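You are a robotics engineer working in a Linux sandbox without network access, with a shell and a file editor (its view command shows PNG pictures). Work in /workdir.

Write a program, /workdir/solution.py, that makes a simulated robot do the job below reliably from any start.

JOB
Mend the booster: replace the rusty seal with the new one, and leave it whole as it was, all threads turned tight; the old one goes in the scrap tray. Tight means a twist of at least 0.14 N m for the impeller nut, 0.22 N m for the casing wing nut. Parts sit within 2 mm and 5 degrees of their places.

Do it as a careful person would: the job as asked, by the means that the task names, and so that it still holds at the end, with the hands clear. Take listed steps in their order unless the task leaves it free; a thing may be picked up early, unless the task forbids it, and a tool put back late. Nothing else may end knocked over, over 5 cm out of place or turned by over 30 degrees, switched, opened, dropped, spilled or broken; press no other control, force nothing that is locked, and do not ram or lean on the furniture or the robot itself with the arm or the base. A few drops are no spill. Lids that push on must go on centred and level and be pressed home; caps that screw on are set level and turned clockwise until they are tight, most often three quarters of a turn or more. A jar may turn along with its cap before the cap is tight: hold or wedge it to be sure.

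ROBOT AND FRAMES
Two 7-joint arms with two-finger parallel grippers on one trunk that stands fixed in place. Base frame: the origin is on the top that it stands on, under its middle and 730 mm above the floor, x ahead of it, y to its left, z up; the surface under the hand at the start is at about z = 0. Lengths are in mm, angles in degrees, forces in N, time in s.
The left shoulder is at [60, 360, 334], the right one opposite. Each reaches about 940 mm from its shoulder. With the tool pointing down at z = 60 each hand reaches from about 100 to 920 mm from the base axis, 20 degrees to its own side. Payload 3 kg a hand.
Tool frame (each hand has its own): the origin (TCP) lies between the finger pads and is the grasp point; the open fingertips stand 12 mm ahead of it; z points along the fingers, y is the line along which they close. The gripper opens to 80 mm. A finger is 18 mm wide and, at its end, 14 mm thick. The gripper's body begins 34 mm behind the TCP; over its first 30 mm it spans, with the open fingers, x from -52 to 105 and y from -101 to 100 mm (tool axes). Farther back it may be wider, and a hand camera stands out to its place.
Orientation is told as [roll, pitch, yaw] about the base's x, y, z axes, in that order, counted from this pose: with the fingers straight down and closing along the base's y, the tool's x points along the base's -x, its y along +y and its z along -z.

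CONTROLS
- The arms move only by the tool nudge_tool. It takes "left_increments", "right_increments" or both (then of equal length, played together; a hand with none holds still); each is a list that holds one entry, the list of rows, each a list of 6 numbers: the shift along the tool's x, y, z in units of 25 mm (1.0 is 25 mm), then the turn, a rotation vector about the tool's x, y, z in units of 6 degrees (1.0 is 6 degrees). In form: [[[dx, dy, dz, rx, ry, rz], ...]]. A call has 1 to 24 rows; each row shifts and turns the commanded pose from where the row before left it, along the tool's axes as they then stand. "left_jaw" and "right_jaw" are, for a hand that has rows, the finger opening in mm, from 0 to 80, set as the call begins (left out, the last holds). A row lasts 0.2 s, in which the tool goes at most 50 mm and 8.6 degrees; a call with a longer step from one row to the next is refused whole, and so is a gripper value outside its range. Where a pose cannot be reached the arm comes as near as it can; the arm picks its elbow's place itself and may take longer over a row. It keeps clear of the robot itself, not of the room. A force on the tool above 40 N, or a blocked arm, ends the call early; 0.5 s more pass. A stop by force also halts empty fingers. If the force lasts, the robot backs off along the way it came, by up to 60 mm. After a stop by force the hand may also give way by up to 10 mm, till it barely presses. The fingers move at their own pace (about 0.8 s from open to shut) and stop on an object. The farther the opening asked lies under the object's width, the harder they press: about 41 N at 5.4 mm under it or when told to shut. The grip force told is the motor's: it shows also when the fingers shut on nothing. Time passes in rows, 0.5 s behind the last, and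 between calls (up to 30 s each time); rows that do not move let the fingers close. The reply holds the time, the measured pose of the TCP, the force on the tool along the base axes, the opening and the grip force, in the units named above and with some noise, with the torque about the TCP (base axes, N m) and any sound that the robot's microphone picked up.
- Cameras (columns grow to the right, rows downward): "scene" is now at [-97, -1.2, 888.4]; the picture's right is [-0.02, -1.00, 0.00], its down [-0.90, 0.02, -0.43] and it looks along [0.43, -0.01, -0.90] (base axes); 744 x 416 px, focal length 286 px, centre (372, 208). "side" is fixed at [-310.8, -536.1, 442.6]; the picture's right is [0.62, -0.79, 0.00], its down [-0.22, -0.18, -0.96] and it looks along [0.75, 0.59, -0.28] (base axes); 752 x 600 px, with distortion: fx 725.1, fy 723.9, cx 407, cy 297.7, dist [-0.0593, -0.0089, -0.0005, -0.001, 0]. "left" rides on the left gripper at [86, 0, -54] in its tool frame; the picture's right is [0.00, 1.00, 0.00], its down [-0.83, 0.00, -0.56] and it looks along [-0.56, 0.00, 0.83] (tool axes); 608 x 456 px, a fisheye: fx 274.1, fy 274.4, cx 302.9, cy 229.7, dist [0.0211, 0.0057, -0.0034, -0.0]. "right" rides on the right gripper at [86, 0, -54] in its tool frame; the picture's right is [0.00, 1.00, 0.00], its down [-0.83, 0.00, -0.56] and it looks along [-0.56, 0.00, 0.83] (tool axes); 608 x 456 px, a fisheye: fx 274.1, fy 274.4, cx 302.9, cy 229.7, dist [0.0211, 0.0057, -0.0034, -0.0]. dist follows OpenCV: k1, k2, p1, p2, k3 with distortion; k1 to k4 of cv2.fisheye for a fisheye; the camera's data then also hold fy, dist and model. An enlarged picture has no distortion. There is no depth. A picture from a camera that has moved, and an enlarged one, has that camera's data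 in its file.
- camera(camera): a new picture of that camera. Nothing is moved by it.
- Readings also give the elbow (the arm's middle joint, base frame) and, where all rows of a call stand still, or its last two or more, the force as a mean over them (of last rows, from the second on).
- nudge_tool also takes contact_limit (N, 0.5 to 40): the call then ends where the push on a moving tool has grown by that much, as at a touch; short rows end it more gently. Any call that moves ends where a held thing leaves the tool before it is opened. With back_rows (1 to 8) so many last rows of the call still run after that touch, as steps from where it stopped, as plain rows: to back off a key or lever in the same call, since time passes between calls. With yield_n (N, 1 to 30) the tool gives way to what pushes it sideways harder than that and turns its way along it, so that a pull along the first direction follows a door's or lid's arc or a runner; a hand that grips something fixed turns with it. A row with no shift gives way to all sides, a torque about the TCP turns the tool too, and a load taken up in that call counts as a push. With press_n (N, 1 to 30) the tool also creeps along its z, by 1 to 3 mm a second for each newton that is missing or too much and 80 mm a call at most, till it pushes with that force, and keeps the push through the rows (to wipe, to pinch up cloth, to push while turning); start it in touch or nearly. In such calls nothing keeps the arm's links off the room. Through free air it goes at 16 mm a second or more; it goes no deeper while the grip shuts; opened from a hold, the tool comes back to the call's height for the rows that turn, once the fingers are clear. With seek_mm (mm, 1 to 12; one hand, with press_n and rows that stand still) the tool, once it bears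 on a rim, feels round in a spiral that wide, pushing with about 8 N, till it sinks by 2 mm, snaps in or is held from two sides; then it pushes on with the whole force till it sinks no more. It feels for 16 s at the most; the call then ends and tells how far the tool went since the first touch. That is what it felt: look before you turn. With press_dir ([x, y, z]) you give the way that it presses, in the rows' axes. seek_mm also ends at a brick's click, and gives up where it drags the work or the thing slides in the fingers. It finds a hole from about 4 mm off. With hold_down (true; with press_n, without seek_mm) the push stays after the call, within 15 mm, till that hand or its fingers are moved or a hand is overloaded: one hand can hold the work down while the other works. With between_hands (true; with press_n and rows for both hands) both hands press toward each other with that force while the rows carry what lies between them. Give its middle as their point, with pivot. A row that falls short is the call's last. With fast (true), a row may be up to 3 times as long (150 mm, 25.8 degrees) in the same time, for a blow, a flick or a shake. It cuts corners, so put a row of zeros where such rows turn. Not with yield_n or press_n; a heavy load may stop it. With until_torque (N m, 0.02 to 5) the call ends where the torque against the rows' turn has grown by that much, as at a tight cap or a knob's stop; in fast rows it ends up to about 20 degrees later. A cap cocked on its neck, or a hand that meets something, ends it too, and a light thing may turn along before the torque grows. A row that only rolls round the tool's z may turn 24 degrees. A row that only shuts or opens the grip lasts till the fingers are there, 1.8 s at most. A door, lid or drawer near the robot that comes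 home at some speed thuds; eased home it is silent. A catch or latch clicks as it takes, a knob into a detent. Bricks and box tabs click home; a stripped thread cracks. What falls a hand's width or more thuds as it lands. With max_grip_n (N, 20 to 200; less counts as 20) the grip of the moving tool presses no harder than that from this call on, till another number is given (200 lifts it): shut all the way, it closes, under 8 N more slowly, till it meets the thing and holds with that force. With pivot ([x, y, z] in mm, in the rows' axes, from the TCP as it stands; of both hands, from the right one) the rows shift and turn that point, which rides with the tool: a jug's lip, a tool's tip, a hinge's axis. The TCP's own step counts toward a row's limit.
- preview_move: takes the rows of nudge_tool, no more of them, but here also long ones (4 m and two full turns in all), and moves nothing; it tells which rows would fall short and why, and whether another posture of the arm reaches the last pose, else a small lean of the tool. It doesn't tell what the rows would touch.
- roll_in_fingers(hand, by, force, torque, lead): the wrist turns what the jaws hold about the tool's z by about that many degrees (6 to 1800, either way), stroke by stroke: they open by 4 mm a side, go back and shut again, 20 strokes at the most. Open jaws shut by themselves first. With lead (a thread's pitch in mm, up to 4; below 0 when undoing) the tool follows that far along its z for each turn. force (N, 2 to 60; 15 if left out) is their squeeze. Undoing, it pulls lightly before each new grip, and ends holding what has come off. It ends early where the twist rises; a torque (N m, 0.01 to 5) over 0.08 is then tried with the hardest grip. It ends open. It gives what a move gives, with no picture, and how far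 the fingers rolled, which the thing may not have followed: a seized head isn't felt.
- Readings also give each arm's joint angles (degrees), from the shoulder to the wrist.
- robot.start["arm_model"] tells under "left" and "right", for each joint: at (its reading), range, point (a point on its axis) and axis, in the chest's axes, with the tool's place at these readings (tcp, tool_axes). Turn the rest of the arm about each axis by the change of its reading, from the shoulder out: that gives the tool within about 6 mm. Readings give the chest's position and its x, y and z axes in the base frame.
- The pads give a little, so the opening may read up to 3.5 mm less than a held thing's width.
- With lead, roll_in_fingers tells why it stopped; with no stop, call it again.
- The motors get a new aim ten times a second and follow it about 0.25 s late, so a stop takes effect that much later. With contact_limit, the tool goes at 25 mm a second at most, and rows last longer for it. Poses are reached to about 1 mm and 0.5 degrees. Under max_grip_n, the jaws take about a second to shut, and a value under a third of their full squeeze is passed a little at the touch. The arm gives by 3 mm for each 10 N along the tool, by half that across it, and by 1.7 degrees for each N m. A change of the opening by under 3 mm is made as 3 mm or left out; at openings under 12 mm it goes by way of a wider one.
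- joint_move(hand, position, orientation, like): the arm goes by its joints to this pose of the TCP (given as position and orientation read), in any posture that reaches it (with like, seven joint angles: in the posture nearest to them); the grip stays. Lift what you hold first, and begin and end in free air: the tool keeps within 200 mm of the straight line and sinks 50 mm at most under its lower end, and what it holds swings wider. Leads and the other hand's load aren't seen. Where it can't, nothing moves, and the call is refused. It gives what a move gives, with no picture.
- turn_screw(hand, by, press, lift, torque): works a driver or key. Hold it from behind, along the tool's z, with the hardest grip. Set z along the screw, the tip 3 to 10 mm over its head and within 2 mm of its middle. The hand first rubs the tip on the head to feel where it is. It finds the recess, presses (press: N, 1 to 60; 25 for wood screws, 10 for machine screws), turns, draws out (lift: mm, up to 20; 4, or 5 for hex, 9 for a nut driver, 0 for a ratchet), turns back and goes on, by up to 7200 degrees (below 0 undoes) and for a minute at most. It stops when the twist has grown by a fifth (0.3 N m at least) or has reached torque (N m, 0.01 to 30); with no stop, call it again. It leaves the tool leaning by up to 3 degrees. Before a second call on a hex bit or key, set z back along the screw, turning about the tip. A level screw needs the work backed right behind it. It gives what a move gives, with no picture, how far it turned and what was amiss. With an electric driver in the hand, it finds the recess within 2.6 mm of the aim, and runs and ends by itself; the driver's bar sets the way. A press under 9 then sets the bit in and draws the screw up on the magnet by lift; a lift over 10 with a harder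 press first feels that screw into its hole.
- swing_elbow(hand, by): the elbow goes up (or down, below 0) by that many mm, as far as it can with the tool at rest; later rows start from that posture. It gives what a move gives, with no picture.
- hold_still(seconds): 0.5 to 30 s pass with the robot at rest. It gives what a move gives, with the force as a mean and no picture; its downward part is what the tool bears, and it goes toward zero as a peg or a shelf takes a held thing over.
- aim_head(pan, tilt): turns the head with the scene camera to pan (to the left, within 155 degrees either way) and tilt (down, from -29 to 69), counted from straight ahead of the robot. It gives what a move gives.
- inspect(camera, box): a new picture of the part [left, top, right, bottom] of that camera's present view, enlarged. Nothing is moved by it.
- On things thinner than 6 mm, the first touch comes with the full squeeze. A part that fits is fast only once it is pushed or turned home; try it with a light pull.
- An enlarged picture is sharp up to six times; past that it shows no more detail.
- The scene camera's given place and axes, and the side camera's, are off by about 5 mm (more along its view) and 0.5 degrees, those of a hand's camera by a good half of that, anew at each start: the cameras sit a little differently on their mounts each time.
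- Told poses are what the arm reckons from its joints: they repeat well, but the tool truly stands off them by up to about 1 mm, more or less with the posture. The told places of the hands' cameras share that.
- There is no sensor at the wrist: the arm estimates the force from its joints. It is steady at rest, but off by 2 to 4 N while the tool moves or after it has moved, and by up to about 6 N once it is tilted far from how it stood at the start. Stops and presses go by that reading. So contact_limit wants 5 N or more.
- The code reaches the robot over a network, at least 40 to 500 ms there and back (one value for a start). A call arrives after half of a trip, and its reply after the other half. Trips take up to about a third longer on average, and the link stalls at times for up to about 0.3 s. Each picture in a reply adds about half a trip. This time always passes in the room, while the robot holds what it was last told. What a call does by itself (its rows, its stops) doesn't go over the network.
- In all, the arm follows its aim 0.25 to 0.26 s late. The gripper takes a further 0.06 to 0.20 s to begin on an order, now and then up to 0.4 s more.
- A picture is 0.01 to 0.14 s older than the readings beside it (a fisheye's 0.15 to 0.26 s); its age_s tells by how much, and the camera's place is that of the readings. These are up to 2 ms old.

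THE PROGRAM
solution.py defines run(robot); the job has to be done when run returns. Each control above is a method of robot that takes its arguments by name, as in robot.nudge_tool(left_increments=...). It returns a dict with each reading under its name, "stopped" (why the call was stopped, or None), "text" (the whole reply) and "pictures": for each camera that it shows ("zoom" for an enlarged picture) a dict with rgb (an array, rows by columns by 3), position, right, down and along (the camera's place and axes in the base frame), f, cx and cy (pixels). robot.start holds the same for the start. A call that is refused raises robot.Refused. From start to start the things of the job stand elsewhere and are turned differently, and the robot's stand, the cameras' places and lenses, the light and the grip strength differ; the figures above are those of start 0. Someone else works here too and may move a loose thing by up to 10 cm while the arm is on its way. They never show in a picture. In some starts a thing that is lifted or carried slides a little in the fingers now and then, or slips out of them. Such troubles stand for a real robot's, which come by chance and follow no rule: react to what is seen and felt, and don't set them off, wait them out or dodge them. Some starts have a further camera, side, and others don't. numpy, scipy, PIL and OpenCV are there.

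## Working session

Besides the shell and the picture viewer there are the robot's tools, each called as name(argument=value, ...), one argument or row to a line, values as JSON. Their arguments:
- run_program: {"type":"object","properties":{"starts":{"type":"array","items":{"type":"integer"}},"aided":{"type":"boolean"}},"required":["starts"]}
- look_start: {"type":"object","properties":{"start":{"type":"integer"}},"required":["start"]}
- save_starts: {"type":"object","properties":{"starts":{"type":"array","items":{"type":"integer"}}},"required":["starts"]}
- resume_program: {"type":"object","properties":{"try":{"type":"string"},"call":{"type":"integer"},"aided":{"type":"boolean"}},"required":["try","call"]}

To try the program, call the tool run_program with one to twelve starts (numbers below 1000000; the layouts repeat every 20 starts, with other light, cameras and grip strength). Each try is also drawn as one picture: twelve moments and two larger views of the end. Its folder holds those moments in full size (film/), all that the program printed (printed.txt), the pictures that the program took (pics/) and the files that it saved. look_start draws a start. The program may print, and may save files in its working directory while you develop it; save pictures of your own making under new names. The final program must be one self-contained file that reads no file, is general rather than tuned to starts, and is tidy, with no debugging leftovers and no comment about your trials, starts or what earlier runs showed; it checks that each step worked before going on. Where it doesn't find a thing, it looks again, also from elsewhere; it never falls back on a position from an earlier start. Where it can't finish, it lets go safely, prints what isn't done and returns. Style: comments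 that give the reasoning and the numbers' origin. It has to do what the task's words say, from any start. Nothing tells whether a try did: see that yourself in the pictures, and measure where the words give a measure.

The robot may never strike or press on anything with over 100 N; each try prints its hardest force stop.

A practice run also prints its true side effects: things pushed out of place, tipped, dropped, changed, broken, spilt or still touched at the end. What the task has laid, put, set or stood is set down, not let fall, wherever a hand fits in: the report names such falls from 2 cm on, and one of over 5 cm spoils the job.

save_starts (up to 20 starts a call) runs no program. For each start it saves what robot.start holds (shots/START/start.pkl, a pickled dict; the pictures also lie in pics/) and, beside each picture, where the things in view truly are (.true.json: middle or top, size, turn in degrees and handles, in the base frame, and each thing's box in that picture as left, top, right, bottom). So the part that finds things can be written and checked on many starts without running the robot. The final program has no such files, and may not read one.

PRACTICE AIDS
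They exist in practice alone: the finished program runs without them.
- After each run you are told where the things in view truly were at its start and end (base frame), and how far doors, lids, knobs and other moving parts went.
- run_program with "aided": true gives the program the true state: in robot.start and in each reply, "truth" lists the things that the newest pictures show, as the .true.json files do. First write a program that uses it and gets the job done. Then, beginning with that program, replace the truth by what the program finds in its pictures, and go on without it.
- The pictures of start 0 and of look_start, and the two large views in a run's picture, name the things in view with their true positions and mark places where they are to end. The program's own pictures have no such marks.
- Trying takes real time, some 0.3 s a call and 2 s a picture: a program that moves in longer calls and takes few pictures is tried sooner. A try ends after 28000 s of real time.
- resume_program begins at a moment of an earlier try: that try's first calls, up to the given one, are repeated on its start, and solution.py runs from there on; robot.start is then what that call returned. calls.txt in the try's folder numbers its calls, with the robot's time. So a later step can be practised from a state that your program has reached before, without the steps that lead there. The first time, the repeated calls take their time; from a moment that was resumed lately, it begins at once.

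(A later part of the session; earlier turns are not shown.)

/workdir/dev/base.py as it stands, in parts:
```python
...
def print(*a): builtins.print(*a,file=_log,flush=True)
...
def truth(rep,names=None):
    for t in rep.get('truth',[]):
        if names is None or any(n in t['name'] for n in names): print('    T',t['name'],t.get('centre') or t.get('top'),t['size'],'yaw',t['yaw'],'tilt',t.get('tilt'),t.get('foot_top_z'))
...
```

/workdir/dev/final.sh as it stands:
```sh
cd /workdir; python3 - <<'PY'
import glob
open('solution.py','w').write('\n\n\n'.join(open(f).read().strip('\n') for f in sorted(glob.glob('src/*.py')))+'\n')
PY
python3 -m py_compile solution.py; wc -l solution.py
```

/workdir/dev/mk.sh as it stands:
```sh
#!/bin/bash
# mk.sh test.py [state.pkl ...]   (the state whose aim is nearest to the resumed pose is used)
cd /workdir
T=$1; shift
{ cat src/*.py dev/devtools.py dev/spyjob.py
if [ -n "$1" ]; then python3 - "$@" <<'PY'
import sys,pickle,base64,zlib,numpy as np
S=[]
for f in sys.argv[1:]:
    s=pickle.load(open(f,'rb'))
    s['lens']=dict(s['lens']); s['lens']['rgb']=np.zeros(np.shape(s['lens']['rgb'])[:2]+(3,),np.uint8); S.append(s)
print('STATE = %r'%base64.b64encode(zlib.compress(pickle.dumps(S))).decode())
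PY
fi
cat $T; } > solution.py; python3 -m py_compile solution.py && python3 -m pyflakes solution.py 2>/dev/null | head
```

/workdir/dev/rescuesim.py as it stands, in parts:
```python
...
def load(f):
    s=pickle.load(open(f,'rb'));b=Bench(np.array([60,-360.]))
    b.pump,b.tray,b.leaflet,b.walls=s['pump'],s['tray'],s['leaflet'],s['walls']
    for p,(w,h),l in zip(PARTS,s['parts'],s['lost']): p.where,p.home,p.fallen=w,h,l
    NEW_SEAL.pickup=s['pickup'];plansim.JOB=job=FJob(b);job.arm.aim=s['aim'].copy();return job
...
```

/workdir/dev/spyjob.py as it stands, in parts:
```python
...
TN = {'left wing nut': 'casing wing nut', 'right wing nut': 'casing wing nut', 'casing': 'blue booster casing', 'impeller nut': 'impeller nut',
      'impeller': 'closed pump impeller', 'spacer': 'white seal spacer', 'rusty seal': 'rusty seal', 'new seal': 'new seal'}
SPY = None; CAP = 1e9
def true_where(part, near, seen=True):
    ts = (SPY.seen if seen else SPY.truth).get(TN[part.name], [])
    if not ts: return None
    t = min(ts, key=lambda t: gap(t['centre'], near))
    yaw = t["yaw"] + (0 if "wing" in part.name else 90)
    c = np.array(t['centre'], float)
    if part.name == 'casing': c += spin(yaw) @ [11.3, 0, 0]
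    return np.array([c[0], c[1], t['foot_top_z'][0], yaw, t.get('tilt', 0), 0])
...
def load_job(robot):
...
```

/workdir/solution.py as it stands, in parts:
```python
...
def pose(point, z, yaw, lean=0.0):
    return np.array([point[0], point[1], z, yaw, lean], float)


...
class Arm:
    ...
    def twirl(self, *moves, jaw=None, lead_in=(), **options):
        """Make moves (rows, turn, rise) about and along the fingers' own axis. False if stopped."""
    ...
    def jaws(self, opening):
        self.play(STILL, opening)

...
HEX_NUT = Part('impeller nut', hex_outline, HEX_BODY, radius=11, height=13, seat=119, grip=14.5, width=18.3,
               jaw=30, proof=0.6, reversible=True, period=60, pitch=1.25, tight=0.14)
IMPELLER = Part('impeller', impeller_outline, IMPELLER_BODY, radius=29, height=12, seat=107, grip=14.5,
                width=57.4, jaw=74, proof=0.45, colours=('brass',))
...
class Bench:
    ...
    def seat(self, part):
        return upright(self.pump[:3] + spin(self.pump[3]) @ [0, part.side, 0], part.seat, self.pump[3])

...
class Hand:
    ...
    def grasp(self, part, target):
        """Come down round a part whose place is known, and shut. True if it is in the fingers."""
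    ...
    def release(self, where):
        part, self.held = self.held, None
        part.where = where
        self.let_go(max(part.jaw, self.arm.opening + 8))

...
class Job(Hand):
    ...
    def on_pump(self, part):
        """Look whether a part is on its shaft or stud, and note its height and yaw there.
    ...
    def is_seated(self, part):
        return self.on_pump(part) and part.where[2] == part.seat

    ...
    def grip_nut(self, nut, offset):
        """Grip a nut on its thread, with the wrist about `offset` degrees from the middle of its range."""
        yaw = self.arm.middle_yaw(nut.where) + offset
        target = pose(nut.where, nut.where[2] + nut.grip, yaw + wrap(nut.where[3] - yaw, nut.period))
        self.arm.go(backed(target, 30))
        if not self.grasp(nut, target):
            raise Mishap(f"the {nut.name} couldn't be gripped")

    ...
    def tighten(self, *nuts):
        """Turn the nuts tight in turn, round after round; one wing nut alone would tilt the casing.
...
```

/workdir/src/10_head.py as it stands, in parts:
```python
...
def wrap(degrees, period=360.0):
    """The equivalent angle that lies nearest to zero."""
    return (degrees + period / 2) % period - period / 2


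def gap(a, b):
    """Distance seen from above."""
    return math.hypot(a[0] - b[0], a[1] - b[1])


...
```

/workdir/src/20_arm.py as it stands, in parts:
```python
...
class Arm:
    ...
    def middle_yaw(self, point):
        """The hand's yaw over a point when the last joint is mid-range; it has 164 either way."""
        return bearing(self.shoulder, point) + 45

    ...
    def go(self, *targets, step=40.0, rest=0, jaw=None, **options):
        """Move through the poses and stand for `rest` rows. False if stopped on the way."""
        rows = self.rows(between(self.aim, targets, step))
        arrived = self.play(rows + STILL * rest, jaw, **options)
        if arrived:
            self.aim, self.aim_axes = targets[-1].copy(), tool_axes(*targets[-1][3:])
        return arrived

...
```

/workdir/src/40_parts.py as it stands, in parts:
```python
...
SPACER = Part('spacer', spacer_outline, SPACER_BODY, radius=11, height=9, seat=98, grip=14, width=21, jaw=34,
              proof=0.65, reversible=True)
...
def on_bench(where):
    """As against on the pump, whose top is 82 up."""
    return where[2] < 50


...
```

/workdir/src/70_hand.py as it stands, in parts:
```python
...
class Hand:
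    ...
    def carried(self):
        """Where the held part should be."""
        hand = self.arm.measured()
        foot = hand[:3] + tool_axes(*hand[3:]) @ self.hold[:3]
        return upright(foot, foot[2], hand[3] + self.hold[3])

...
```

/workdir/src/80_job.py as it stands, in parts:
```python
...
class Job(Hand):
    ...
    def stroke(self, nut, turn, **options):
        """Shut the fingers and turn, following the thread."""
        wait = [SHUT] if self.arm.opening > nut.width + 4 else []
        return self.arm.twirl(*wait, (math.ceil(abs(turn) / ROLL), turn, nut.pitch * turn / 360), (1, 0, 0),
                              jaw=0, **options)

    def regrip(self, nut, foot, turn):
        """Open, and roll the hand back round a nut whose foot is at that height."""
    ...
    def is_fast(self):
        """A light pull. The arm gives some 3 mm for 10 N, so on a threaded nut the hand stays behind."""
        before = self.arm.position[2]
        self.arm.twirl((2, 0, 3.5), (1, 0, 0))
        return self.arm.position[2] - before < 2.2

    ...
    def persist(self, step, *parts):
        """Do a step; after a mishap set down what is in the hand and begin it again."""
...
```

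```bash
cd /workdir && cat > dev/t54.py <<'EOF'
def run(robot):
    job = load_job(robot); arm = job.arm
    def true_yaw():
        return [[t['yaw'] for t in SPY.truth.get(n, [])] for n in ('impeller nut', 'closed pump impeller')]
    _drive, _tight, R = job.drive, job.is_tight, []
    def is_tight(nut):
        R.append((arm.twist - np.median(job.idle[-10:]), arm.opening)); return _tight(nut)
    def drive(nut, turn, step):
        R.clear(); t = true_yaw(); r = _drive(nut, turn, step); a = np.array(R)
        print(t, 'steps', len(R), r, 'twist', np.round(a[-7:, 0], 2), 'op', a[-3:, 1]); return r
    job.drive, job.is_tight = drive, is_tight
    def steps(jaw, sign, n=6):
        row = []
        for i in range(n):
            arm.twirl((1, sign * 2, 0), (2, 0, 0), jaw=jaw); row.append((arm.twist, arm.opening))
        return np.array(row)
    if TIGHTEN: job.tighten(HEX_NUT)
    part = IMPELLER
    for sign in (-1, 1):
        job.on_pump(HEX_NUT); t = true_yaw()
        part.where = job.bench.seat(part); arm.jaws(part.jaw)
        ok = job.grasp(part, pose(part.where, part.where[2] + part.grip, arm.aim[3]))
        a = steps(0, sign); arm.jaws(part.jaw); b = steps(part.jaw, sign); job.release(job.bench.seat(part))
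        print('impeller', ok, sign, t, 'diff %.2f' % (a[:, 0].mean() - b[:, 0].mean()), a[:, 0])
    for k in range(2):
        job.is_seated(HEX_NUT); t = true_yaw()
        job.grip_nut(HEX_NUT, 0); a = steps(0, 1); arm.jaws(30); b = steps(30, 1); job.release(job.bench.seat(HEX_NUT))
        print('undo', t, 'open %.2f' % b[:, 0].mean(), a[:, 0], a[-1, 1])
    job.on_pump(HEX_NUT); print(true_yaw())
TIGHTEN = True
EOF
grep STEP runs/060_start489/log.txt | cut -c1-80; bash dev/mk.sh dev/t54.py runs/060_start489/state_remove_impeller_nut.pkl
```

```text
STEP share_bench new seal 25
STEP remove left wing nut 37
STEP remove right wing nut 97
STEP remove casing 155
STEP remove impeller nut 184
STEP remove impeller 243
STEP remove spacer 271
STEP scrap rusty seal 297
STEP install new seal 337
STEP install spacer 370
STEP install impeller 401
STEP install impeller nut 432
STEP install casing 510
STEP install right wing nut 547
STEP install left wing nut 648
STEP tighten right wing nut 741
STEP tighten left wing nut 764
STEP check_scrap rusty seal 786
```

resume_program(
  try="060_start489",
  call=184,
  aided=true,
)

```text
start 489: the program ran to its end; ended at 641 s after 177 calls; force stops 0; side effects: none; picture: runs/078_start489/film.png
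truly, at the start (base frame, mm): new seal middle [253.0, 170.0, 8.0], turned -162.0 degrees; closed pump impeller middle [255.0, 40.0, 113.0], turned -90.0 degrees; blue booster casing middle [243.0, 40.0, 116.0], turned -90.0 degrees; impeller nut middle [255.0, 40.0, 125.0], turned -90.0 degrees; casing wing nut middle [255.0, 98.0, 137.0], turned -90.0 degrees; casing wing nut middle [255.0, -18.0, 137.0], turned -90.0 degrees; scrap tray top [253.0, -102.0, 4.0], turned 93.0 degrees; booster pump leaflet middle [546.0, -22.0, 133.0], turned -89.0 degrees; scrap tray middle [253.0, -102.0, 13.0], turned 93.0 degrees
truly, at the end (base frame, mm): new seal middle [253.0, 170.0, 8.0], turned -162.0 degrees; closed pump impeller middle [255.0, 40.0, 113.0], turned -90.0 degrees; blue booster casing middle [383.0, -339.0, 34.0], turned -40.0 degrees; impeller nut middle [255.0, 40.0, 125.0], turned -84.0 degrees; casing wing nut middle [151.0, -45.0, 10.0], turned 171.0 degrees; casing wing nut middle [390.0, -30.0, 10.0], turned -171.0 degrees; scrap tray top [253.0, -102.0, 4.0], turned 93.0 degrees; scrap tray middle [253.0, -102.0, 13.0], turned 93.0 degrees; booster pump leaflet middle [546.0, -22.0, 133.0], turned -89.0 degrees
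[[-90.0], [-90.0]] steps 3 True twist [0.05 0.26 0.32] op [18.4 18.8 19.9]
[[-103.0], [-90.0]] steps 4 True twist [0.33 0.44 0.42 0.52] op [18.6 18.9 19.1]
[[-104.0], [-90.0]] steps 7 True twist [0.15 0.23 0.12 0.18 0.14 0.14 0.09] op [19.3 19.5 19.6]
[[-105.0], [-90.0]] steps 7 True twist [0.3  0.48 0.26 0.34 0.25 0.31 0.26] op [19.2 19.5 19.6]
[[-106.0], [-90.0]] steps 7 True twist [0.17 0.24 0.25 0.27 0.39 0.25 0.38] op [19.3 19.5 19.6]
impeller True -1 [[-107.0], [-91.0]] diff 0.15 [0.14 0.14 0.07 0.23 0.22 0.1 ]
impeller True 1 [[-108.0], [-103.0]] diff -0.15 [-0.15 -0.24 -0.19 -0.18 -0.19 -0.17]
undo [[-105.0], [-91.0]] open -0.07 [-0.5  -0.39 -0.54 -0.28 -0.36 -0.35] 18.6
undo [[-95.0], [-91.0]] open -0.10 [-0.29 -0.18 -0.1  -0.13 -0.11 -0.09] 18.4
[[-84.0], [-90.0]]
```

```bash
cd /workdir; for r in 494 495 496 497; do grep -E "STEP (install casing|tighten impeller|install new|install spacer|install impeller)" runs/073_start$r/log.txt | cut -c1-80 | tr '\n' ';'; echo; done; sed -i 's/^TIGHTEN = True/TIGHTEN = False/' dev/t54.py; bash dev/mk.sh dev/t54.py runs/073_start494/state_install_casing.pkl runs/073_start495/state_install_casing.pkl runs/073_start496/state_install_casing.pkl; python3 dev/tw3.py 'runs/073_*' | cut -c1-220 | head -40
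```

```text
STEP install new seal 345;STEP install spacer 387;STEP install impeller 427;STEP install impeller nut 457;STEP tighten impeller nut 508;STEP install casing 620;
STEP install new seal 347;STEP install spacer 474;STEP install impeller 506;STEP install impeller nut 539;STEP tighten impeller nut 589;STEP install casing 673;
STEP install new seal 317;STEP install spacer 350;STEP install impeller 385;STEP install impeller nut 418;STEP tighten impeller nut 471;STEP install casing 569;
STEP install new seal 323;STEP install spacer 358;STEP install impeller 393;STEP install impeller nut 425;STEP tighten impeller nut 477;STEP install casing 568;
494 g37 hex 0.38(12) 0.12(12) 0.38(7) 0.16(10) adv [10.  8.  4.] imp [-93.0] | wings l0.56/0.68 r0.55/0.81 l0.35/0.62 r0.56/0.85 share 0.74
495 g36 hex 0.55(1) 0.52(2) 0.41(4) 0.36(5) adv [1. 1. 3.] imp [-73.0] | wings l0.56/0.61 r0.47/0.90 l0.52/0.68 r0.42/0.76 share 0.74
496 g34 hex 0.36(3) 0.44(4) 0.44(6) 0.38(11) adv [2. 4. 5.] imp [-77.0] | wings l0.54/0.74 r0.48/0.74 l0.46/0.68 r0.45/0.58 share 0.78
497 g28 hex 0.31(13) 0.44(3) 0.51(1) 0.44(3) adv [10.  1.  1.] imp [-79.0] | wings l0.51/0.73 r0.51/0.57 l0.43/0.74 r0.55/0.76 share 0.68
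498 g44 hex 0.51(2) 0.41(5) 0.54(1) 0.41(5) adv [ 1.  5. -0.] imp [-77.0] | wings l0.36/0.63 r0.35/0.65 l0.57/0.69 r0.51/0.70 share 0.78
499 g36 hex 0.37(3) 0.40(7) 0.37(5) 0.51(2) adv [3. 6. 4.] imp [-81.0] | wings l0.54/0.74 r0.42/0.68 l0.28/0.59 r0.23/0.61 share 0.75
500 g27 hex 0.39(5) 0.44(10) 0.44(3) 0.46(7) adv [5. 8. 2.] imp [-85.0] | wings l0.49/0.59 r0.43/0.69 l0.46/0.76 r0.50/0.72 share 0.72
501 g45 hex 0.41(5) 0.45(10) 0.51(1) 0.55(1) adv [ 4. 10. -0.] imp [-83.0] | wings l0.44/0.82 r0.53/0.82 l0.46/0.67 r0.45/0.73 share 0.73
502 g40 hex 0.19(18) 0.35(13) 0.26(12) 0.31(11) adv [16.  9.  7.] imp [-99.0] | wings l0.57/0.70 r0.40/0.66 l0.56/0.71 r0.42/0.67 share 0.70
503 g34 hex 0.24(14) 0.34(7) 0.38(9) 0.25(9) adv [12.  5.  5.] imp [-81.0] | wings l0.48/0.59 r0.48/0.71 l0.53/0.62 r0.38/0.75 share 0.68
504 g35 hex 0.39(6) 0.43(5) 0.51(2) 0.35(11) adv [5. 4. 1.] imp [-79.0] | wings l0.52/0.62 r0.57/0.88 l0.51/0.71 r0.55/0.84 share 0.74
507 g44 hex 0.50(3) 0.49(2) 0.49(2) 0.50(6) adv [3. 1. 2.] imp [-82.0] | wings l0.37/0.70 r0.56/1.09 l0.41/0.66 r0.38/0.67 share 0.75
```

resume_program(
  try="073_start494",
  call=620,
  aided=true,
)

```text
start 494: the program ran to its end; ended at 1131 s after 100 calls; force stops 0; side effects: none; picture: runs/079_start494/film.png
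truly, at the start (base frame, mm): new seal middle [428.0, 175.0, 8.0], turned -164.0 degrees; blue booster casing middle [293.0, 90.0, 116.0], turned -90.0 degrees; impeller nut middle [305.0, 90.0, 125.0], turned -90.0 degrees; casing wing nut middle [305.0, 148.0, 137.0], turned -90.0 degrees; casing wing nut middle [305.0, 32.0, 137.0], turned -90.0 degrees; scrap tray top [324.0, -66.0, 4.0], turned -126.0 degrees; booster pump leaflet middle [596.0, 168.0, 133.0], turned -97.0 degrees
truly, at the end (base frame, mm): new seal middle [305.0, 90.0, 90.0], turned -72.0 degrees; closed pump impeller middle [305.0, 90.0, 113.0], turned -76.0 degrees; blue booster casing middle [414.0, -264.0, 34.0], turned -29.0 degrees; impeller nut middle [305.0, 90.0, 125.0], turned 85.0 degrees; casing wing nut middle [539.0, -211.0, 10.0], turned -138.0 degrees; casing wing nut middle [421.0, -15.0, 10.0], turned 161.0 degrees; rusty seal middle [323.0, -67.0, 12.0], turned -83.0 degrees; scrap tray top [324.0, -66.0, 4.0], turned -126.0 degrees; scrap tray middle [324.0, -66.0, 13.0], turned -126.0 degrees; booster pump leaflet middle [596.0, 168.0, 133.0], turned -97.0 degrees
impeller True -1 [[65.0], [-93.0]] diff 0.30 [0.46 0.5  0.49 0.5  0.36 0.4 ]
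impeller True 1 [[57.0], [-101.0]] diff -0.14 [-0.13  0.08  0.05  0.07 -0.01  0.01]
undo [[69.0], [-90.0]] open 0.08 [-0.14 -0.18 -0.23 -0.2  -0.22 -0.22] 18.7
undo [[77.0], [-83.0]] open 0.13 [ 0.11  0.13  0.01 -0.01 -0.02 -0.08] 18.7
[[85.0], [-76.0]]
```

resume_program(
  try="073_start495",
  call=673,
  aided=true,
)

```text
start 495: the program ran to its end; ended at 1150 s after 94 calls; force stops 0; side effects: none; picture: runs/080_start495/film.png
truly, at the start (base frame, mm): new seal middle [82.0, 62.0, 8.0], turned 88.0 degrees; blue booster casing middle [293.0, 40.0, 116.0], turned -90.0 degrees; impeller nut middle [305.0, 40.0, 125.0], turned -90.0 degrees; casing wing nut middle [305.0, 98.0, 137.0], turned -90.0 degrees; casing wing nut middle [305.0, -18.0, 137.0], turned -90.0 degrees; scrap tray top [271.0, -99.0, 4.0], turned -144.0 degrees; booster pump leaflet middle [488.0, 70.0, 133.0], turned -92.0 degrees
truly, at the end (base frame, mm): new seal middle [305.0, 40.0, 90.0], turned 14.0 degrees; closed pump impeller middle [305.0, 40.0, 113.0], turned -56.0 degrees; blue booster casing middle [419.0, -266.0, 34.0], turned -10.0 degrees; impeller nut middle [305.0, 40.0, 125.0], turned 104.0 degrees; casing wing nut middle [420.0, -403.0, 10.0], turned -122.0 degrees; casing wing nut middle [569.0, -300.0, 10.0], turned -149.0 degrees; rusty seal middle [271.0, -99.0, 12.0], turned -85.0 degrees; scrap tray top [271.0, -99.0, 4.0], turned -144.0 degrees; booster pump leaflet middle [488.0, 70.0, 133.0], turned -92.0 degrees; scrap tray middle [271.0, -99.0, 13.0], turned -144.0 degrees
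impeller True -1 [[79.0], [-73.0]] diff 0.22 [0.51 0.55 0.49 0.65 0.68 0.66]
impeller True 1 [[73.0], [-80.0]] diff -0.21 [ 0.01  0.14  0.15  0.09  0.09 -0.02]
undo [[83.0], [-70.0]] open 0.13 [0.08 0.18 0.2  0.22 0.25 0.16] 18.5
undo [[93.0], [-62.0]] open 0.30 [0.18 0.12 0.08 0.12 0.31 0.27] 18.5
[[104.0], [-56.0]]
```

resume_program(
  try="073_start496",
  call=569,
  aided=true,
)

```text
start 496: the program ran to its end; ended at 1142 s after 97 calls; force stops 0; side effects: none; picture: runs/081_start496/film.png
truly, at the start (base frame, mm): new seal middle [313.0, 282.0, 8.0], turned 51.0 degrees; blue booster casing middle [293.0, 140.0, 116.0], turned -90.0 degrees; impeller nut middle [305.0, 140.0, 125.0], turned -90.0 degrees; casing wing nut middle [305.0, 198.0, 137.0], turned -90.0 degrees; casing wing nut middle [305.0, 82.0, 137.0], turned -90.0 degrees; scrap tray top [273.0, 2.0, 4.0], turned -11.0 degrees; booster pump leaflet middle [551.0, 156.0, 133.0], turned -75.0 degrees
truly, at the end (base frame, mm): new seal middle [305.0, 140.0, 90.0], turned 26.0 degrees; closed pump impeller middle [305.0, 140.0, 113.0], turned -61.0 degrees; blue booster casing middle [414.0, -265.0, 34.0], turned -30.0 degrees; impeller nut middle [305.0, 140.0, 125.0], turned 95.0 degrees; casing wing nut middle [481.0, -165.0, 10.0], turned -109.0 degrees; casing wing nut middle [360.0, -74.0, 10.0], turned -77.0 degrees; rusty seal middle [273.0, 2.0, 12.0], turned -62.0 degrees; scrap tray top [273.0, 2.0, 4.0], turned -11.0 degrees; scrap tray middle [273.0, 2.0, 13.0], turned -11.0 degrees; booster pump leaflet middle [551.0, 156.0, 133.0], turned -75.0 degrees
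impeller True -1 [[74.0], [-77.0]] diff 0.43 [0.39 0.4  0.35 0.5  0.41 0.38]
impeller True 1 [[65.0], [-87.0]] diff -0.13 [-0.02 -0.02  0.01  0.03  0.09  0.08]
undo [[77.0], [-76.0]] open -0.01 [-0.06 -0.1  -0.21 -0.15 -0.14 -0.13] 18.8
undo [[85.0], [-68.0]] open 0.17 [ 0.   -0.03 -0.09  0.   -0.03  0.06] 18.5
[[95.0], [-61.0]]
```

```bash
cd /workdir; cat > dev/t55.py <<'EOF'
def run(robot):
    job = load_job(robot); arm = job.arm
    def true_yaw():
        job.robot.camera(camera='right')
        return [([t['yaw'] for t in SPY.seen.get(n, [])] + [999])[0] for n in ('impeller nut', 'closed pump impeller')]
    def rest():
        job.robot.camera(camera='scene')
        return [(n[-6:], [(t['yaw'], t['foot_top_z'], t['tilt']) for t in SPY.truth.get(n, [])]) for n in ('impeller nut', 'closed pump impeller', 'white seal spacer', 'new seal')]
    part = IMPELLER
    for k in range(2):
        job.on_pump(HEX_NUT); print(rest())
        part.where = job.bench.seat(part); arm.jaws(part.jaw)
        y = arm.aim[3] + 30
        arm.go(pose(part.where, arm.aim[2], y))
        ok = job.grasp(part, pose(part.where, part.where[2] + part.grip + 2, y))
        row = []
        for i in range(12):
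            arm.twirl((1, -5, 0), (2, 0, 0), jaw=0); tw = arm.twist
            row.append('%.0f/%.0f:%.2f' % (*true_yaw(), tw))
            if tw > 1.3: break
        job.release(job.bench.seat(part))
        print(ok, ' '.join(row), 'idle %.2f' % arm.twist)
        if tw > 1.3: break
    job.on_pump(HEX_NUT); print(rest())
EOF
bash dev/mk.sh dev/t55.py runs/073_start494/state_install_casing.pkl runs/073_start495/state_install_casing.pkl runs/073_start496/state_install_casing.pkl; grep -n "HEX_NUT = \|IMPELLER = \|SPACER = \|NEW_SEAL = \|_NUT = \|def wing\|pitch" src/1*.py src/2*.py | head -20; ls src
```

```text
src/20_arm.py:3:DOWN = np.diag([-1.0, 1.0, -1.0])  # tool axes at roll = pitch = yaw = 0
10_head.py
20_arm.py
30_vision.py
40_parts.py
50_coarse.py
60_bench.py
70_hand.py
80_job.py
```

resume_program(
  try="073_start496",
  call=569,
  aided=true,
)

```text
start 496: the program ran to its end; ended at 1099 s after 84 calls; force stops 0; side effects: none; picture: runs/082_start496/film.png
truly, at the start (base frame, mm): new seal middle [313.0, 282.0, 8.0], turned 51.0 degrees; blue booster casing middle [293.0, 140.0, 116.0], turned -90.0 degrees; impeller nut middle [305.0, 140.0, 125.0], turned -90.0 degrees; casing wing nut middle [305.0, 198.0, 137.0], turned -90.0 degrees; casing wing nut middle [305.0, 82.0, 137.0], turned -90.0 degrees; scrap tray top [273.0, 2.0, 4.0], turned -11.0 degrees; booster pump leaflet middle [551.0, 156.0, 133.0], turned -75.0 degrees
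truly, at the end (base frame, mm): new seal middle [305.0, 140.0, 90.0], turned 18.0 degrees; closed pump impeller middle [305.0, 140.0, 113.0], turned -121.0 degrees; blue booster casing middle [414.0, -265.0, 34.0], turned -30.0 degrees; impeller nut middle [305.0, 140.0, 125.0], turned 36.0 degrees; casing wing nut middle [481.0, -165.0, 10.0], turned -109.0 degrees; casing wing nut middle [360.0, -74.0, 10.0], turned -77.0 degrees; rusty seal middle [273.0, 2.0, 12.0], turned -62.0 degrees; scrap tray top [273.0, 2.0, 4.0], turned -11.0 degrees; scrap tray middle [273.0, 2.0, 13.0], turned -11.0 degrees; booster pump leaflet middle [551.0, 156.0, 133.0], turned -75.0 degrees
[('er nut', [(74.0, [119.0, 132.0], 0)]), ('peller', [(-77.0, [107.0, 119.0], 0)]), ('spacer', []), ('w seal', [(23.0, [82.0, 98.0], 0)])]
True 73/-79:0.30 72/-80:0.19 70/-82:0.31 67/-85:0.37 65/-87:0.31 64/-89:0.18 63/-90:0.19 62/-91:0.25 60/-94:0.28 58/-96:0.32 57/-97:0.22 56/-98:0.42 idle -0.04
[('er nut', [(56.0, [119.0, 132.0], 0)]), ('peller', [(-99.0, [107.0, 119.0], 0)]), ('spacer', []), ('w seal', [(21.0, [82.0, 98.0], 0)])]
True 53/-101:0.55 51/-103:0.44 50/-105:0.40 49/-106:0.27 48/-108:0.27 46/-109:0.26 44/-112:0.30 43/-113:0.28 42/-115:0.23 40/-117:0.17 38/-119:0.19 36/-121:0.24 idle -0.09
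[('er nut', [(36.0, [119.0, 132.0], 0)]), ('peller', [(-121.0, [107.0, 119.0], 0)]), ('spacer', []), ('w seal', [(18.0, [82.0, 98.0], 0)])]
```

```bash
cd /workdir && grep -n "HEX_NUT\b\|SHAFT_TOP =\|STUD_TOP =\|^IMPELLER\|^SPACER\|_SEAL = \|NUT = " src/40_parts.py | head -20; sed -n '/^class Part/,/^PARTS/p' src/40_parts.py | head -120; sed -n '/def twirl/,/def trim/p' src/20_arm.py
```

```text
5:STUD_TOP, SHAFT_TOP = 135.0, 128.7
106:IMPELLER_BODY = [RIMS, ring(29, 1.7, 0), ring(29, 8.1, 0), ring(17.05, 9.6, 1), ring(10, 11.7, 1),
108:SPACER_BODY = [drum(10.9, 0.2, 8.8), ring(6.3, 8.6, 1), ring(6.3, 0.4, -1)]
145:LEFT_NUT, RIGHT_NUT = wing_nut('left wing nut', STUD), wing_nut('right wing nut', -STUD)
148:HEX_NUT = Part('impeller nut', hex_outline, HEX_BODY, radius=11, height=13, seat=119, grip=14.5, width=18.3,
150:IMPELLER = Part('impeller', impeller_outline, IMPELLER_BODY, radius=29, height=12, seat=107, grip=14.5,
152:SPACER = Part('spacer', spacer_outline, SPACER_BODY, radius=11, height=9, seat=98, grip=14, width=21, jaw=34,
155:OLD_SEAL = Part('rusty seal', seal_outline, SEAL_BODY, radius=14, height=16, seat=82, grip=20, width=26.8,
157:NEW_SEAL = Part('new seal', seal_outline, SEAL_BODY, radius=14, height=16, seat=82, grip=15, width=26.8,
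160:STACK = [LEFT_NUT, RIGHT_NUT, CASING, HEX_NUT, IMPELLER, SPACER]  # in the order in which they come off
class Part:
    name: str
    outline: Callable
    body: list
    radius: float  # of its footprint
    height: float
    seat: float  # height of its foot on the pump
    grip: float  # of the TCP over its foot; on the bench the fingertips need 12.4 of that
    width: float  # what the opening reads with it in the fingers
    jaw: float  # the opening with which the fingers pass it
    proof: float  # share of its body's edges that shows it lying somewhere; lookalikes stay under that
    colours: tuple = ('grey', 'steel')  # the second one shows on the pump's black plate
    reversible: bool = False  # either end may be up
    steepest: float = 180.0  # tilt from which it can still be picked up
    period: float = 0.0  # the hand's yaw for a grip recurs at this angle; 0 if it is round
    side: float = 0.0  # of its seat, along the pump's y
    pitch: float = 0.0
    tight: float = 0.0  # the twist asked for
    guided: float = 2.0  # from this far over its seat, it can be let go and pushed home
    where: np.ndarray = None  # None while it is in the hand or not yet found
    fallen: bool = False  # it has slipped and hasn't been seen standing since
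    home: np.ndarray = None  # the hand's pose for setting it aside
    pickup: np.ndarray = None  # and the one for taking it from where it lay at first


def wing_nut(name, side):
    """It is held by the hub, with its wings between the fingers; open, they pass round the wings."""
    return Part(name, wing_outline, WING_BODY, radius=19, height=19.5, seat=127, grip=14.5, width=14.7,
                jaw=39, proof=0.45, period=180, side=side, pitch=1.0, tight=0.22)


LEFT_NUT, RIGHT_NUT = wing_nut('left wing nut', STUD), wing_nut('right wing nut', -STUD)
CASING = Part('casing', casing_outline, CASING_BODY, radius=69, height=68, seat=82, grip=62, width=37.6,
              jaw=54, proof=0.4, colours=('blue',), steepest=50, period=180)
HEX_NUT = Part('impeller nut', hex_outline, HEX_BODY, radius=11, height=13, seat=119, grip=14.5, width=18.3,
               jaw=30, proof=0.6, reversible=True, period=60, pitch=1.25, tight=0.14)
IMPELLER = Part('impeller', impeller_outline, IMPELLER_BODY, radius=29, height=12, seat=107, grip=14.5,
                width=57.4, jaw=74, proof=0.45, colours=('brass',))
SPACER = Part('spacer', spacer_outline, SPACER_BODY, radius=11, height=9, seat=98, grip=14, width=21, jaw=34,
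              proof=0.65, reversible=True)
# On the shaft a seal can't be gripped lower than 20: the camera's bracket would meet a stud.
OLD_SEAL = Part('rusty seal', seal_outline, SEAL_BODY, radius=14, height=16, seat=82, grip=20, width=26.8,
                jaw=35, proof=0.45, colours=('rust',), reversible=True)
NEW_SEAL = Part('new seal', seal_outline, SEAL_BODY, radius=14, height=16, seat=82, grip=15, width=26.8,
                jaw=42, proof=0.45, guided=28)

STACK = [LEFT_NUT, RIGHT_NUT, CASING, HEX_NUT, IMPELLER, SPACER]  # in the order in which they come off
PARTS = STACK + [OLD_SEAL, NEW_SEAL]
    def twirl(self, *moves, jaw=None, lead_in=(), **options):
        """Make moves (rows, turn, rise) about and along the fingers' own axis. False if stopped."""
        rows = [[0.0, 0.0, -rise / count / 25, 0.0, 0.0, -turn / count / 6]
                for count, turn, rise in moves for _ in range(count)]
        arrived = self.play([*lead_in, *np.array(rows).tolist()], jaw, **options)
        if arrived:
            _, turn, rise = np.sum(moves, axis=0)
            self.aim = self.aim + [*(-rise * self.aim_axes[:, 2]), turn, 0]
            self.aim_axes = self.aim_axes @ spin(-turn)
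        return arrived

    def settle(self, target):
        """Go to a near pose in free air and take out the tracking's drift."""
        for _ in range(3):
            if not self.go(target, step=10, rest=1):
                return False
            self.trim(0.7)
            if np.abs(self.position - target[:3]).max() < 0.4:
                break
        return True

    def trim(self, gain):
```

```bash
cd /workdir; cat > dev/t56.py <<'EOF'
def run(robot):
    job = load_job(robot); arm = job.arm; nut = NUT
    name = TN[nut.name]
    def true_yaw():
        for cam in ('right', 'scene'):
            job.robot.camera(camera=cam); t = true_where(nut, job.bench.seat(nut))
            if t is not None and gap(t, job.bench.seat(nut)) < 10: return t[3], t[2]
        return None, None
    job.on_pump(nut)
    y, z = true_yaw(); total = 0.0
    def advance(expected):
        nonlocal y, total
        y2, z2 = true_yaw()
        if y2 is None: y2 = y + expected
        total += expected + wrap(y2 - y - expected, 360); y = y2
        return '%.0f@%s' % (total, z2)
    foot, end = nut.where[2], arm.middle_yaw(nut.where) + 90
    job.grip_nut(nut, -30)
    row = []; free = False
    print('start yaw', y)
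    while not free and total < 2700:
        while arm.aim[3] < end - 1 and not free:
            turn = min(end - arm.aim[3], max(FINE - total, 15))
            job.stroke(nut, turn); foot += nut.pitch * turn / 360
            row.append(advance(turn))
            if total > FINE - 20:
                free = not job.is_fast(); arm.twirl((2, 0, -3.5), (1, 0, 0))
        if not free: job.regrip(nut, foot, -180)
    print(' '.join(row), 'free', free, 'yaw', y)
    job.release(job.carried())
NUT = HEX_NUT; FINE = 1600
EOF
bash dev/mk.sh dev/t56.py runs/060_start489/state_remove_impeller_nut.pkl runs/073_start496/state_install_casing.pkl; python3 - <<'EOF'
import pickle
for f in ('runs/060_start489/state_remove_impeller_nut.pkl','runs/073_start496/state_install_casing.pkl','runs/073_start496/state_remove_impeller_nut.pkl'):
    s=pickle.load(open(f,'rb')); print(s['aim'], s['n'])
EOF
```

```text
[ 3.897e+02 -3.304e+02  9.220e+01  4.980e+01 -3.000e-01] 184
[3.048e+02 1.397e+02 1.634e+02 1.551e+02 2.000e-01] 569
[ 4.206e+02 -2.546e+02  9.200e+01  5.970e+01  3.000e-01] 177
```

resume_program(
  try="060_start489",
  call=184,
  aided=true,
)

```text
start 489: the program ran to its end; ended at 683 s after 204 calls; force stops 0; side effects: none; picture: runs/083_start489/film.png
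truly, at the start (base frame, mm): new seal middle [253.0, 170.0, 8.0], turned -162.0 degrees; closed pump impeller middle [255.0, 40.0, 113.0], turned -90.0 degrees; blue booster casing middle [243.0, 40.0, 116.0], turned -90.0 degrees; impeller nut middle [255.0, 40.0, 125.0], turned -90.0 degrees; casing wing nut middle [255.0, 98.0, 137.0], turned -90.0 degrees; casing wing nut middle [255.0, -18.0, 137.0], turned -90.0 degrees; scrap tray top [253.0, -102.0, 4.0], turned 93.0 degrees; booster pump leaflet middle [546.0, -22.0, 133.0], turned -89.0 degrees; scrap tray middle [253.0, -102.0, 13.0], turned 93.0 degrees
truly, at the end (base frame, mm): new seal middle [253.0, 170.0, 8.0], turned -162.0 degrees; closed pump impeller middle [255.0, 40.0, 113.0], turned -90.0 degrees; blue booster casing middle [383.0, -339.0, 34.0], turned -40.0 degrees; impeller nut middle [255.0, 40.0, 133.0], turned -71.0 degrees; casing wing nut middle [151.0, -45.0, 10.0], turned 171.0 degrees; casing wing nut middle [390.0, -30.0, 10.0], turned -171.0 degrees; scrap tray top [253.0, -102.0, 4.0], turned 93.0 degrees; scrap tray middle [253.0, -102.0, 13.0], turned 93.0 degrees; booster pump leaflet middle [546.0, -22.0, 133.0], turned -89.0 degrees
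start yaw 0.0
139@119.0 319@120.0 499@121.0 679@121.0 860@122.0 1039@122.0 1219@123.0 1399@124.0 1579@124.0 1600@124.0 1615@124.0 1630@125.0 1645@125.0 1660@125.0 1675@125.0 1690@125.0 1706@125.0 1720@125.0 1735@125.0 1750@125.0 1759@125.0 1775@125.0 1789@125.0 1804@125.0 1819@125.0 1834@125.0 1849@125.0 1864@125.0 1879@125.0 1894@125.0 1909@126.0 1924@126.0 1939@126.0 1955@126.0 1969@126.0 1984@126.0 1999@126.0 2014@126.0 2029@126.0 2045@126.0 2059@126.0 2074@126.0 2089@126.0 2104@126.0 2119@126.0 2134@126.0 2150@126.0 2164@126.0 2179@126.0 free True yaw 19.0
```

resume_program(
  try="073_start496",
  call=569,
  aided=true,
)

```text
start 496: the program ran to its end; ended at 1379 s after 237 calls; force stops 0; side effects: none; picture: runs/084_start496/film.png
truly, at the start (base frame, mm): new seal middle [313.0, 282.0, 8.0], turned 51.0 degrees; blue booster casing middle [293.0, 140.0, 116.0], turned -90.0 degrees; impeller nut middle [305.0, 140.0, 125.0], turned -90.0 degrees; casing wing nut middle [305.0, 198.0, 137.0], turned -90.0 degrees; casing wing nut middle [305.0, 82.0, 137.0], turned -90.0 degrees; scrap tray top [273.0, 2.0, 4.0], turned -11.0 degrees; booster pump leaflet middle [551.0, 156.0, 133.0], turned -75.0 degrees
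truly, at the end (base frame, mm): new seal middle [305.0, 140.0, 90.0], turned 27.0 degrees; closed pump impeller middle [305.0, 140.0, 113.0], turned -60.0 degrees; blue booster casing middle [414.0, -265.0, 34.0], turned -30.0 degrees; impeller nut middle [305.0, 140.0, 133.0], turned 109.0 degrees; casing wing nut middle [481.0, -165.0, 10.0], turned -109.0 degrees; casing wing nut middle [360.0, -74.0, 10.0], turned -77.0 degrees; rusty seal middle [273.0, 2.0, 12.0], turned -62.0 degrees; scrap tray top [273.0, 2.0, 4.0], turned -11.0 degrees; scrap tray middle [273.0, 2.0, 13.0], turned -11.0 degrees; booster pump leaflet middle [551.0, 156.0, 133.0], turned -75.0 degrees
start yaw 164.0
1@119.0 2@119.0 4@119.0 5@119.0 7@119.0 8@119.0 10@119.0 12@119.0 13@119.0 15@119.0 18@119.0 20@119.0 153@119.0 334@120.0 514@121.0 694@121.0 874@122.0 1055@122.0 1234@123.0 1415@124.0 1595@124.0 1610@124.0 1625@124.0 1640@124.0 1655@125.0 1670@125.0 1685@125.0 1700@125.0 1715@125.0 1730@125.0 1745@125.0 1760@125.0 1775@125.0 1790@125.0 1805@125.0 1820@125.0 1835@125.0 1850@125.0 1865@125.0 1880@125.0 1895@125.0 1910@125.0 1925@125.0 1940@126.0 1955@126.0 1970@126.0 1985@126.0 2000@126.0 2015@126.0 2030@126.0 2045@126.0 2060@126.0 2075@126.0 2090@126.0 2105@126.0 2120@126.0 2135@126.0 2150@126.0 2165@126.0 2180@126.0 2195@126.0 free True yaw 199.0
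```

```bash
cd /workdir; cat > dev/t57.py <<'EOF'
def run(robot):
    job = load_job(robot); arm = job.arm
    def true_yaw():
        return [[t['yaw'] for t in SPY.truth.get(n, [])] for n in ('impeller nut', 'closed pump impeller')]
    _drive, _tight, R = job.drive, job.is_tight, []
    def is_tight(nut):
        R.append((arm.twist - np.median(job.idle[-10:]), arm.opening)); return _tight(nut)
    def drive(nut, turn, step):
        R.clear(); t = true_yaw(); r = _drive(nut, turn, step); a = np.array(R)
        print(t, 'steps', len(R), r, 'twist', np.round(a[-7:, 0], 2), 'op', a[-3:, 1]); return r
    job.drive, job.is_tight = drive, is_tight
    for part in (SPACER, IMPELLER, HEX_NUT):
        if on_bench(part.where): job.persist(job.install, part)
    job.tighten(HEX_NUT)
    job.on_pump(HEX_NUT); print(true_yaw())
EOF
bash dev/mk.sh dev/t57.py runs/060_start489/state_remove_impeller.pkl runs/060_start489/state_remove_spacer.pkl runs/060_start489/state_scrap_rusty_seal.pkl
```

```text
(no output)
```

resume_program(
  try="060_start489",
  call=243,
  aided=true,
)

```text
start 489: the program ran to its end; ended at 799 s after 150 calls; force stops 0; side effects: none; picture: runs/085_start489/film.png
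truly, at the start (base frame, mm): new seal middle [253.0, 170.0, 8.0], turned -162.0 degrees; closed pump impeller middle [255.0, 40.0, 113.0], turned -90.0 degrees; blue booster casing middle [243.0, 40.0, 116.0], turned -90.0 degrees; impeller nut middle [255.0, 40.0, 125.0], turned -90.0 degrees; casing wing nut middle [255.0, 98.0, 137.0], turned -90.0 degrees; casing wing nut middle [255.0, -18.0, 137.0], turned -90.0 degrees; scrap tray top [253.0, -102.0, 4.0], turned 93.0 degrees; booster pump leaflet middle [546.0, -22.0, 133.0], turned -89.0 degrees; scrap tray middle [253.0, -102.0, 13.0], turned 93.0 degrees
truly, at the end (base frame, mm): new seal middle [253.0, 170.0, 8.0], turned -162.0 degrees; closed pump impeller middle [255.0, 40.0, 113.0], turned -96.0 degrees; blue booster casing middle [383.0, -339.0, 34.0], turned -40.0 degrees; impeller nut middle [255.0, 40.0, 125.0], turned 72.0 degrees; casing wing nut middle [151.0, -45.0, 10.0], turned 171.0 degrees; casing wing nut middle [390.0, -30.0, 10.0], turned -171.0 degrees; scrap tray top [253.0, -102.0, 4.0], turned 93.0 degrees; scrap tray middle [253.0, -102.0, 13.0], turned 93.0 degrees; booster pump leaflet middle [546.0, -22.0, 133.0], turned -89.0 degrees
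[[99.0], [-90.0]] steps 10 False twist [-0.12 -0.   -0.1   0.08  0.07 -0.12 -0.15] op [18.4 18.4 18.4]
[[-81.0], [-90.0]] steps 27 True twist [-0.18  0.03 -0.05  0.1   0.33  0.47  0.09] op [18.6 19.1 20.2]
[[78.0], [-92.0]] steps 3 True twist [0.41 0.48 0.5 ] op [18.4 18.6 18.8]
[[77.0], [-93.0]] steps 5 True twist [0.43 0.45 0.44 0.43 0.51] op [18.8 19.1 19.1]
[[75.0], [-94.0]] steps 1 True twist [0.54] op [18.4]
[[75.0], [-94.0]] steps 8 True twist [0.49 0.49 0.36 0.33 0.26 0.38 0.32] op [19.3 19.5 19.6]
[[72.0], [-96.0]]
```

resume_program(
  try="060_start489",
  call=271,
  aided=true,
)

```text
start 489: the program ran to its end; ended at 899 s after 195 calls; force stops 0; side effects: none; picture: runs/086_start489/film.png
truly, at the start (base frame, mm): new seal middle [253.0, 170.0, 8.0], turned -162.0 degrees; closed pump impeller middle [255.0, 40.0, 113.0], turned -90.0 degrees; blue booster casing middle [243.0, 40.0, 116.0], turned -90.0 degrees; impeller nut middle [255.0, 40.0, 125.0], turned -90.0 degrees; casing wing nut middle [255.0, 98.0, 137.0], turned -90.0 degrees; casing wing nut middle [255.0, -18.0, 137.0], turned -90.0 degrees; scrap tray top [253.0, -102.0, 4.0], turned 93.0 degrees; booster pump leaflet middle [546.0, -22.0, 133.0], turned -89.0 degrees; scrap tray middle [253.0, -102.0, 13.0], turned 93.0 degrees
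truly, at the end (base frame, mm): new seal middle [253.0, 170.0, 8.0], turned -162.0 degrees; closed pump impeller middle [255.0, 40.0, 113.0], turned -81.0 degrees; blue booster casing middle [383.0, -339.0, 34.0], turned -40.0 degrees; impeller nut middle [255.0, 40.0, 125.0], turned 70.0 degrees; casing wing nut middle [151.0, -45.0, 10.0], turned 171.0 degrees; casing wing nut middle [390.0, -30.0, 10.0], turned -171.0 degrees; scrap tray top [253.0, -102.0, 4.0], turned 93.0 degrees; scrap tray middle [253.0, -102.0, 13.0], turned 93.0 degrees; booster pump leaflet middle [546.0, -22.0, 133.0], turned -89.0 degrees
[[99.0], [-73.0]] steps 10 False twist [-0.09  0.06  0.   -0.04 -0.06  0.    0.  ] op [18.4 18.4 18.4]
[[-81.0], [-73.0]] steps 27 True twist [ 0.06  0.07 -0.04  0.26  0.26  0.14  0.19] op [18.4 19.1 20.1]
[[78.0], [-75.0]] steps 8 True twist [0.38 0.34 0.4  0.39 0.31 0.41 0.33] op [19.2 19.3 19.6]
[[75.0], [-77.0]] steps 2 True twist [0.44 0.53] op [18.4 18.6]
[[74.0], [-78.0]] steps 8 True twist [0.35 0.22 0.27 0.17 0.13 0.26 0.24] op [19.3 19.5 19.6]
[[72.0], [-79.0]] steps 8 True twist [0.35 0.37 0.36 0.44 0.34 0.32 0.34] op [19.3 19.5 19.6]
[[70.0], [-81.0]]
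```

resume_program(
  try="060_start489",
  call=297,
  aided=true,
)

```text
start 489: the program ran to its end; ended at 993 s after 234 calls; force stops 0; side effects: none; picture: runs/087_start489/film.png
truly, at the start (base frame, mm): new seal middle [253.0, 170.0, 8.0], turned -162.0 degrees; closed pump impeller middle [255.0, 40.0, 113.0], turned -90.0 degrees; blue booster casing middle [243.0, 40.0, 116.0], turned -90.0 degrees; impeller nut middle [255.0, 40.0, 125.0], turned -90.0 degrees; casing wing nut middle [255.0, 98.0, 137.0], turned -90.0 degrees; casing wing nut middle [255.0, -18.0, 137.0], turned -90.0 degrees; scrap tray top [253.0, -102.0, 4.0], turned 93.0 degrees; booster pump leaflet middle [546.0, -22.0, 133.0], turned -89.0 degrees; scrap tray middle [253.0, -102.0, 13.0], turned 93.0 degrees
truly, at the end (base frame, mm): new seal middle [253.0, 170.0, 8.0], turned -162.0 degrees; white seal spacer middle [255.0, 40.0, 102.0], turned -94.0 degrees; closed pump impeller middle [255.0, 40.0, 113.0], turned -79.0 degrees; blue booster casing middle [383.0, -339.0, 34.0], turned -40.0 degrees; impeller nut middle [255.0, 40.0, 125.0], turned 72.0 degrees; casing wing nut middle [151.0, -45.0, 10.0], turned 171.0 degrees; casing wing nut middle [390.0, -30.0, 10.0], turned -171.0 degrees; rusty seal middle [255.0, 40.0, 90.0], turned -91.0 degrees; scrap tray top [253.0, -102.0, 4.0], turned 93.0 degrees; scrap tray middle [253.0, -102.0, 13.0], turned 93.0 degrees; booster pump leaflet middle [546.0, -22.0, 133.0], turned -89.0 degrees
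[[99.0], [-73.0]] steps 10 False twist [-0.03  0.04  0.05 -0.02  0.06 -0.06 -0.05] op [18.4 18.4 18.4]
[[-81.0], [-73.0]] steps 27 True twist [0.07 0.09 0.07 0.26 0.17 0.41 0.19] op [18.4 19.1 20.2]
[[79.0], [-75.0]] steps 8 True twist [0.35 0.38 0.33 0.44 0.34 0.37 0.31] op [19.2 19.3 19.6]
[[76.0], [-77.0]] steps 1 True twist [0.5] op [18.4]
[[75.0], [-77.0]] steps 8 True twist [0.31 0.34 0.43 0.26 0.37 0.17 0.25] op [19.3 19.5 19.6]
[[73.0], [-79.0]] steps 2 True twist [0.36 0.5 ] op [18.4 18.6]
[[72.0], [-79.0]]
```

```bash
cd /workdir; python3 - <<'EOF'
import glob,json,pickle,numpy as np,re
for d in sorted(glob.glob('runs/073_*')):
    pics=json.load(open(d+'/pics.json'))
    steps={l.split('STEP ')[1].rsplit(' ',1)[0]:int(l.split()[-1]) for l in open(d+'/log.txt') if 'STEP ' in l}
    ys=[(p.get('kind'),p['true'][3]-90, p['true'][2]) for p in pics if p.get('part')=='impeller nut' and p.get('true')]
    s=pickle.load(open(d+'/state_install_casing.pkl','rb'))
    print(d[-3:], np.round(s['pump'][:2]), ' '.join('%s:%.0f'%(k[:1],y) for k,y,z in ys[-9:]))
EOF
ls runs/074_start505; tail -3 runs/074_start505/calls.txt; grep -n "def middle_yaw" -A8 src/20_arm.py
```

```text
494 [305.  90.] f:-50 f:-50 h:96 p:-83 p:-83 p:91 p:81 p:73 p:69
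495 [305.  40.] f:-59 f:-59 h:93 p:-87 p:-87 p:89 p:88 p:87 p:84
496 [305. 140.] f:-110 f:-110 h:99 p:-82 p:-82 p:93 p:91 p:87 p:82
497 [305. -11.] f:-80 f:-80 h:90 p:-90 p:-90 p:89 p:79 p:78 p:77
498 [255.  -9.] f:-90 f:-90 h:96 p:-84 p:-84 p:84 p:83 p:78 p:78
499 [305.  40.] f:-100 f:-100 h:94 p:-86 p:-86 p:89 p:86 p:80 p:76
500 [305.  40.] f:-39 f:-39 h:93 p:-87 p:-87 p:93 p:88 p:80 p:78
501 [305. -10.] f:-60 f:-60 h:90 p:-90 p:-90 p:82 p:78 p:68 p:68
502 [305.  40.] f:-90 f:-90 h:94 p:-87 p:-87 p:84 p:68 p:59 p:52
503 [255. -10.] f:-20 f:-20 h:96 p:-85 p:-85 p:95 p:83 p:78 p:73
504 [305.  40.] f:-90 f:-90 h:94 p:-87 p:-87 p:89 p:84 p:80 p:79
507 [205.  90.] f:-140 f:-140 h:107 p:-73 p:-73 p:96 p:93 p:92 p:90
calls.txt
film
film.png
pics
printed.txt
solution.py
921 1637.6 s inspect
922 1638.1 s inspect
923 1640.0 s nudge_tool
78:    def middle_yaw(self, point):
79-        """The hand's yaw over a point when the last joint is mid-range; it has 164 either way."""
80-        return bearing(self.shoulder, point) + 45
81-
82-    def span(self, there):
83-        """From the shoulder to the wrist, seen from above."""
84-        return gap(backed(there, WRIST), self.shoulder)
85-
86-    def can_lean(self, point, yaw, lean):
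```

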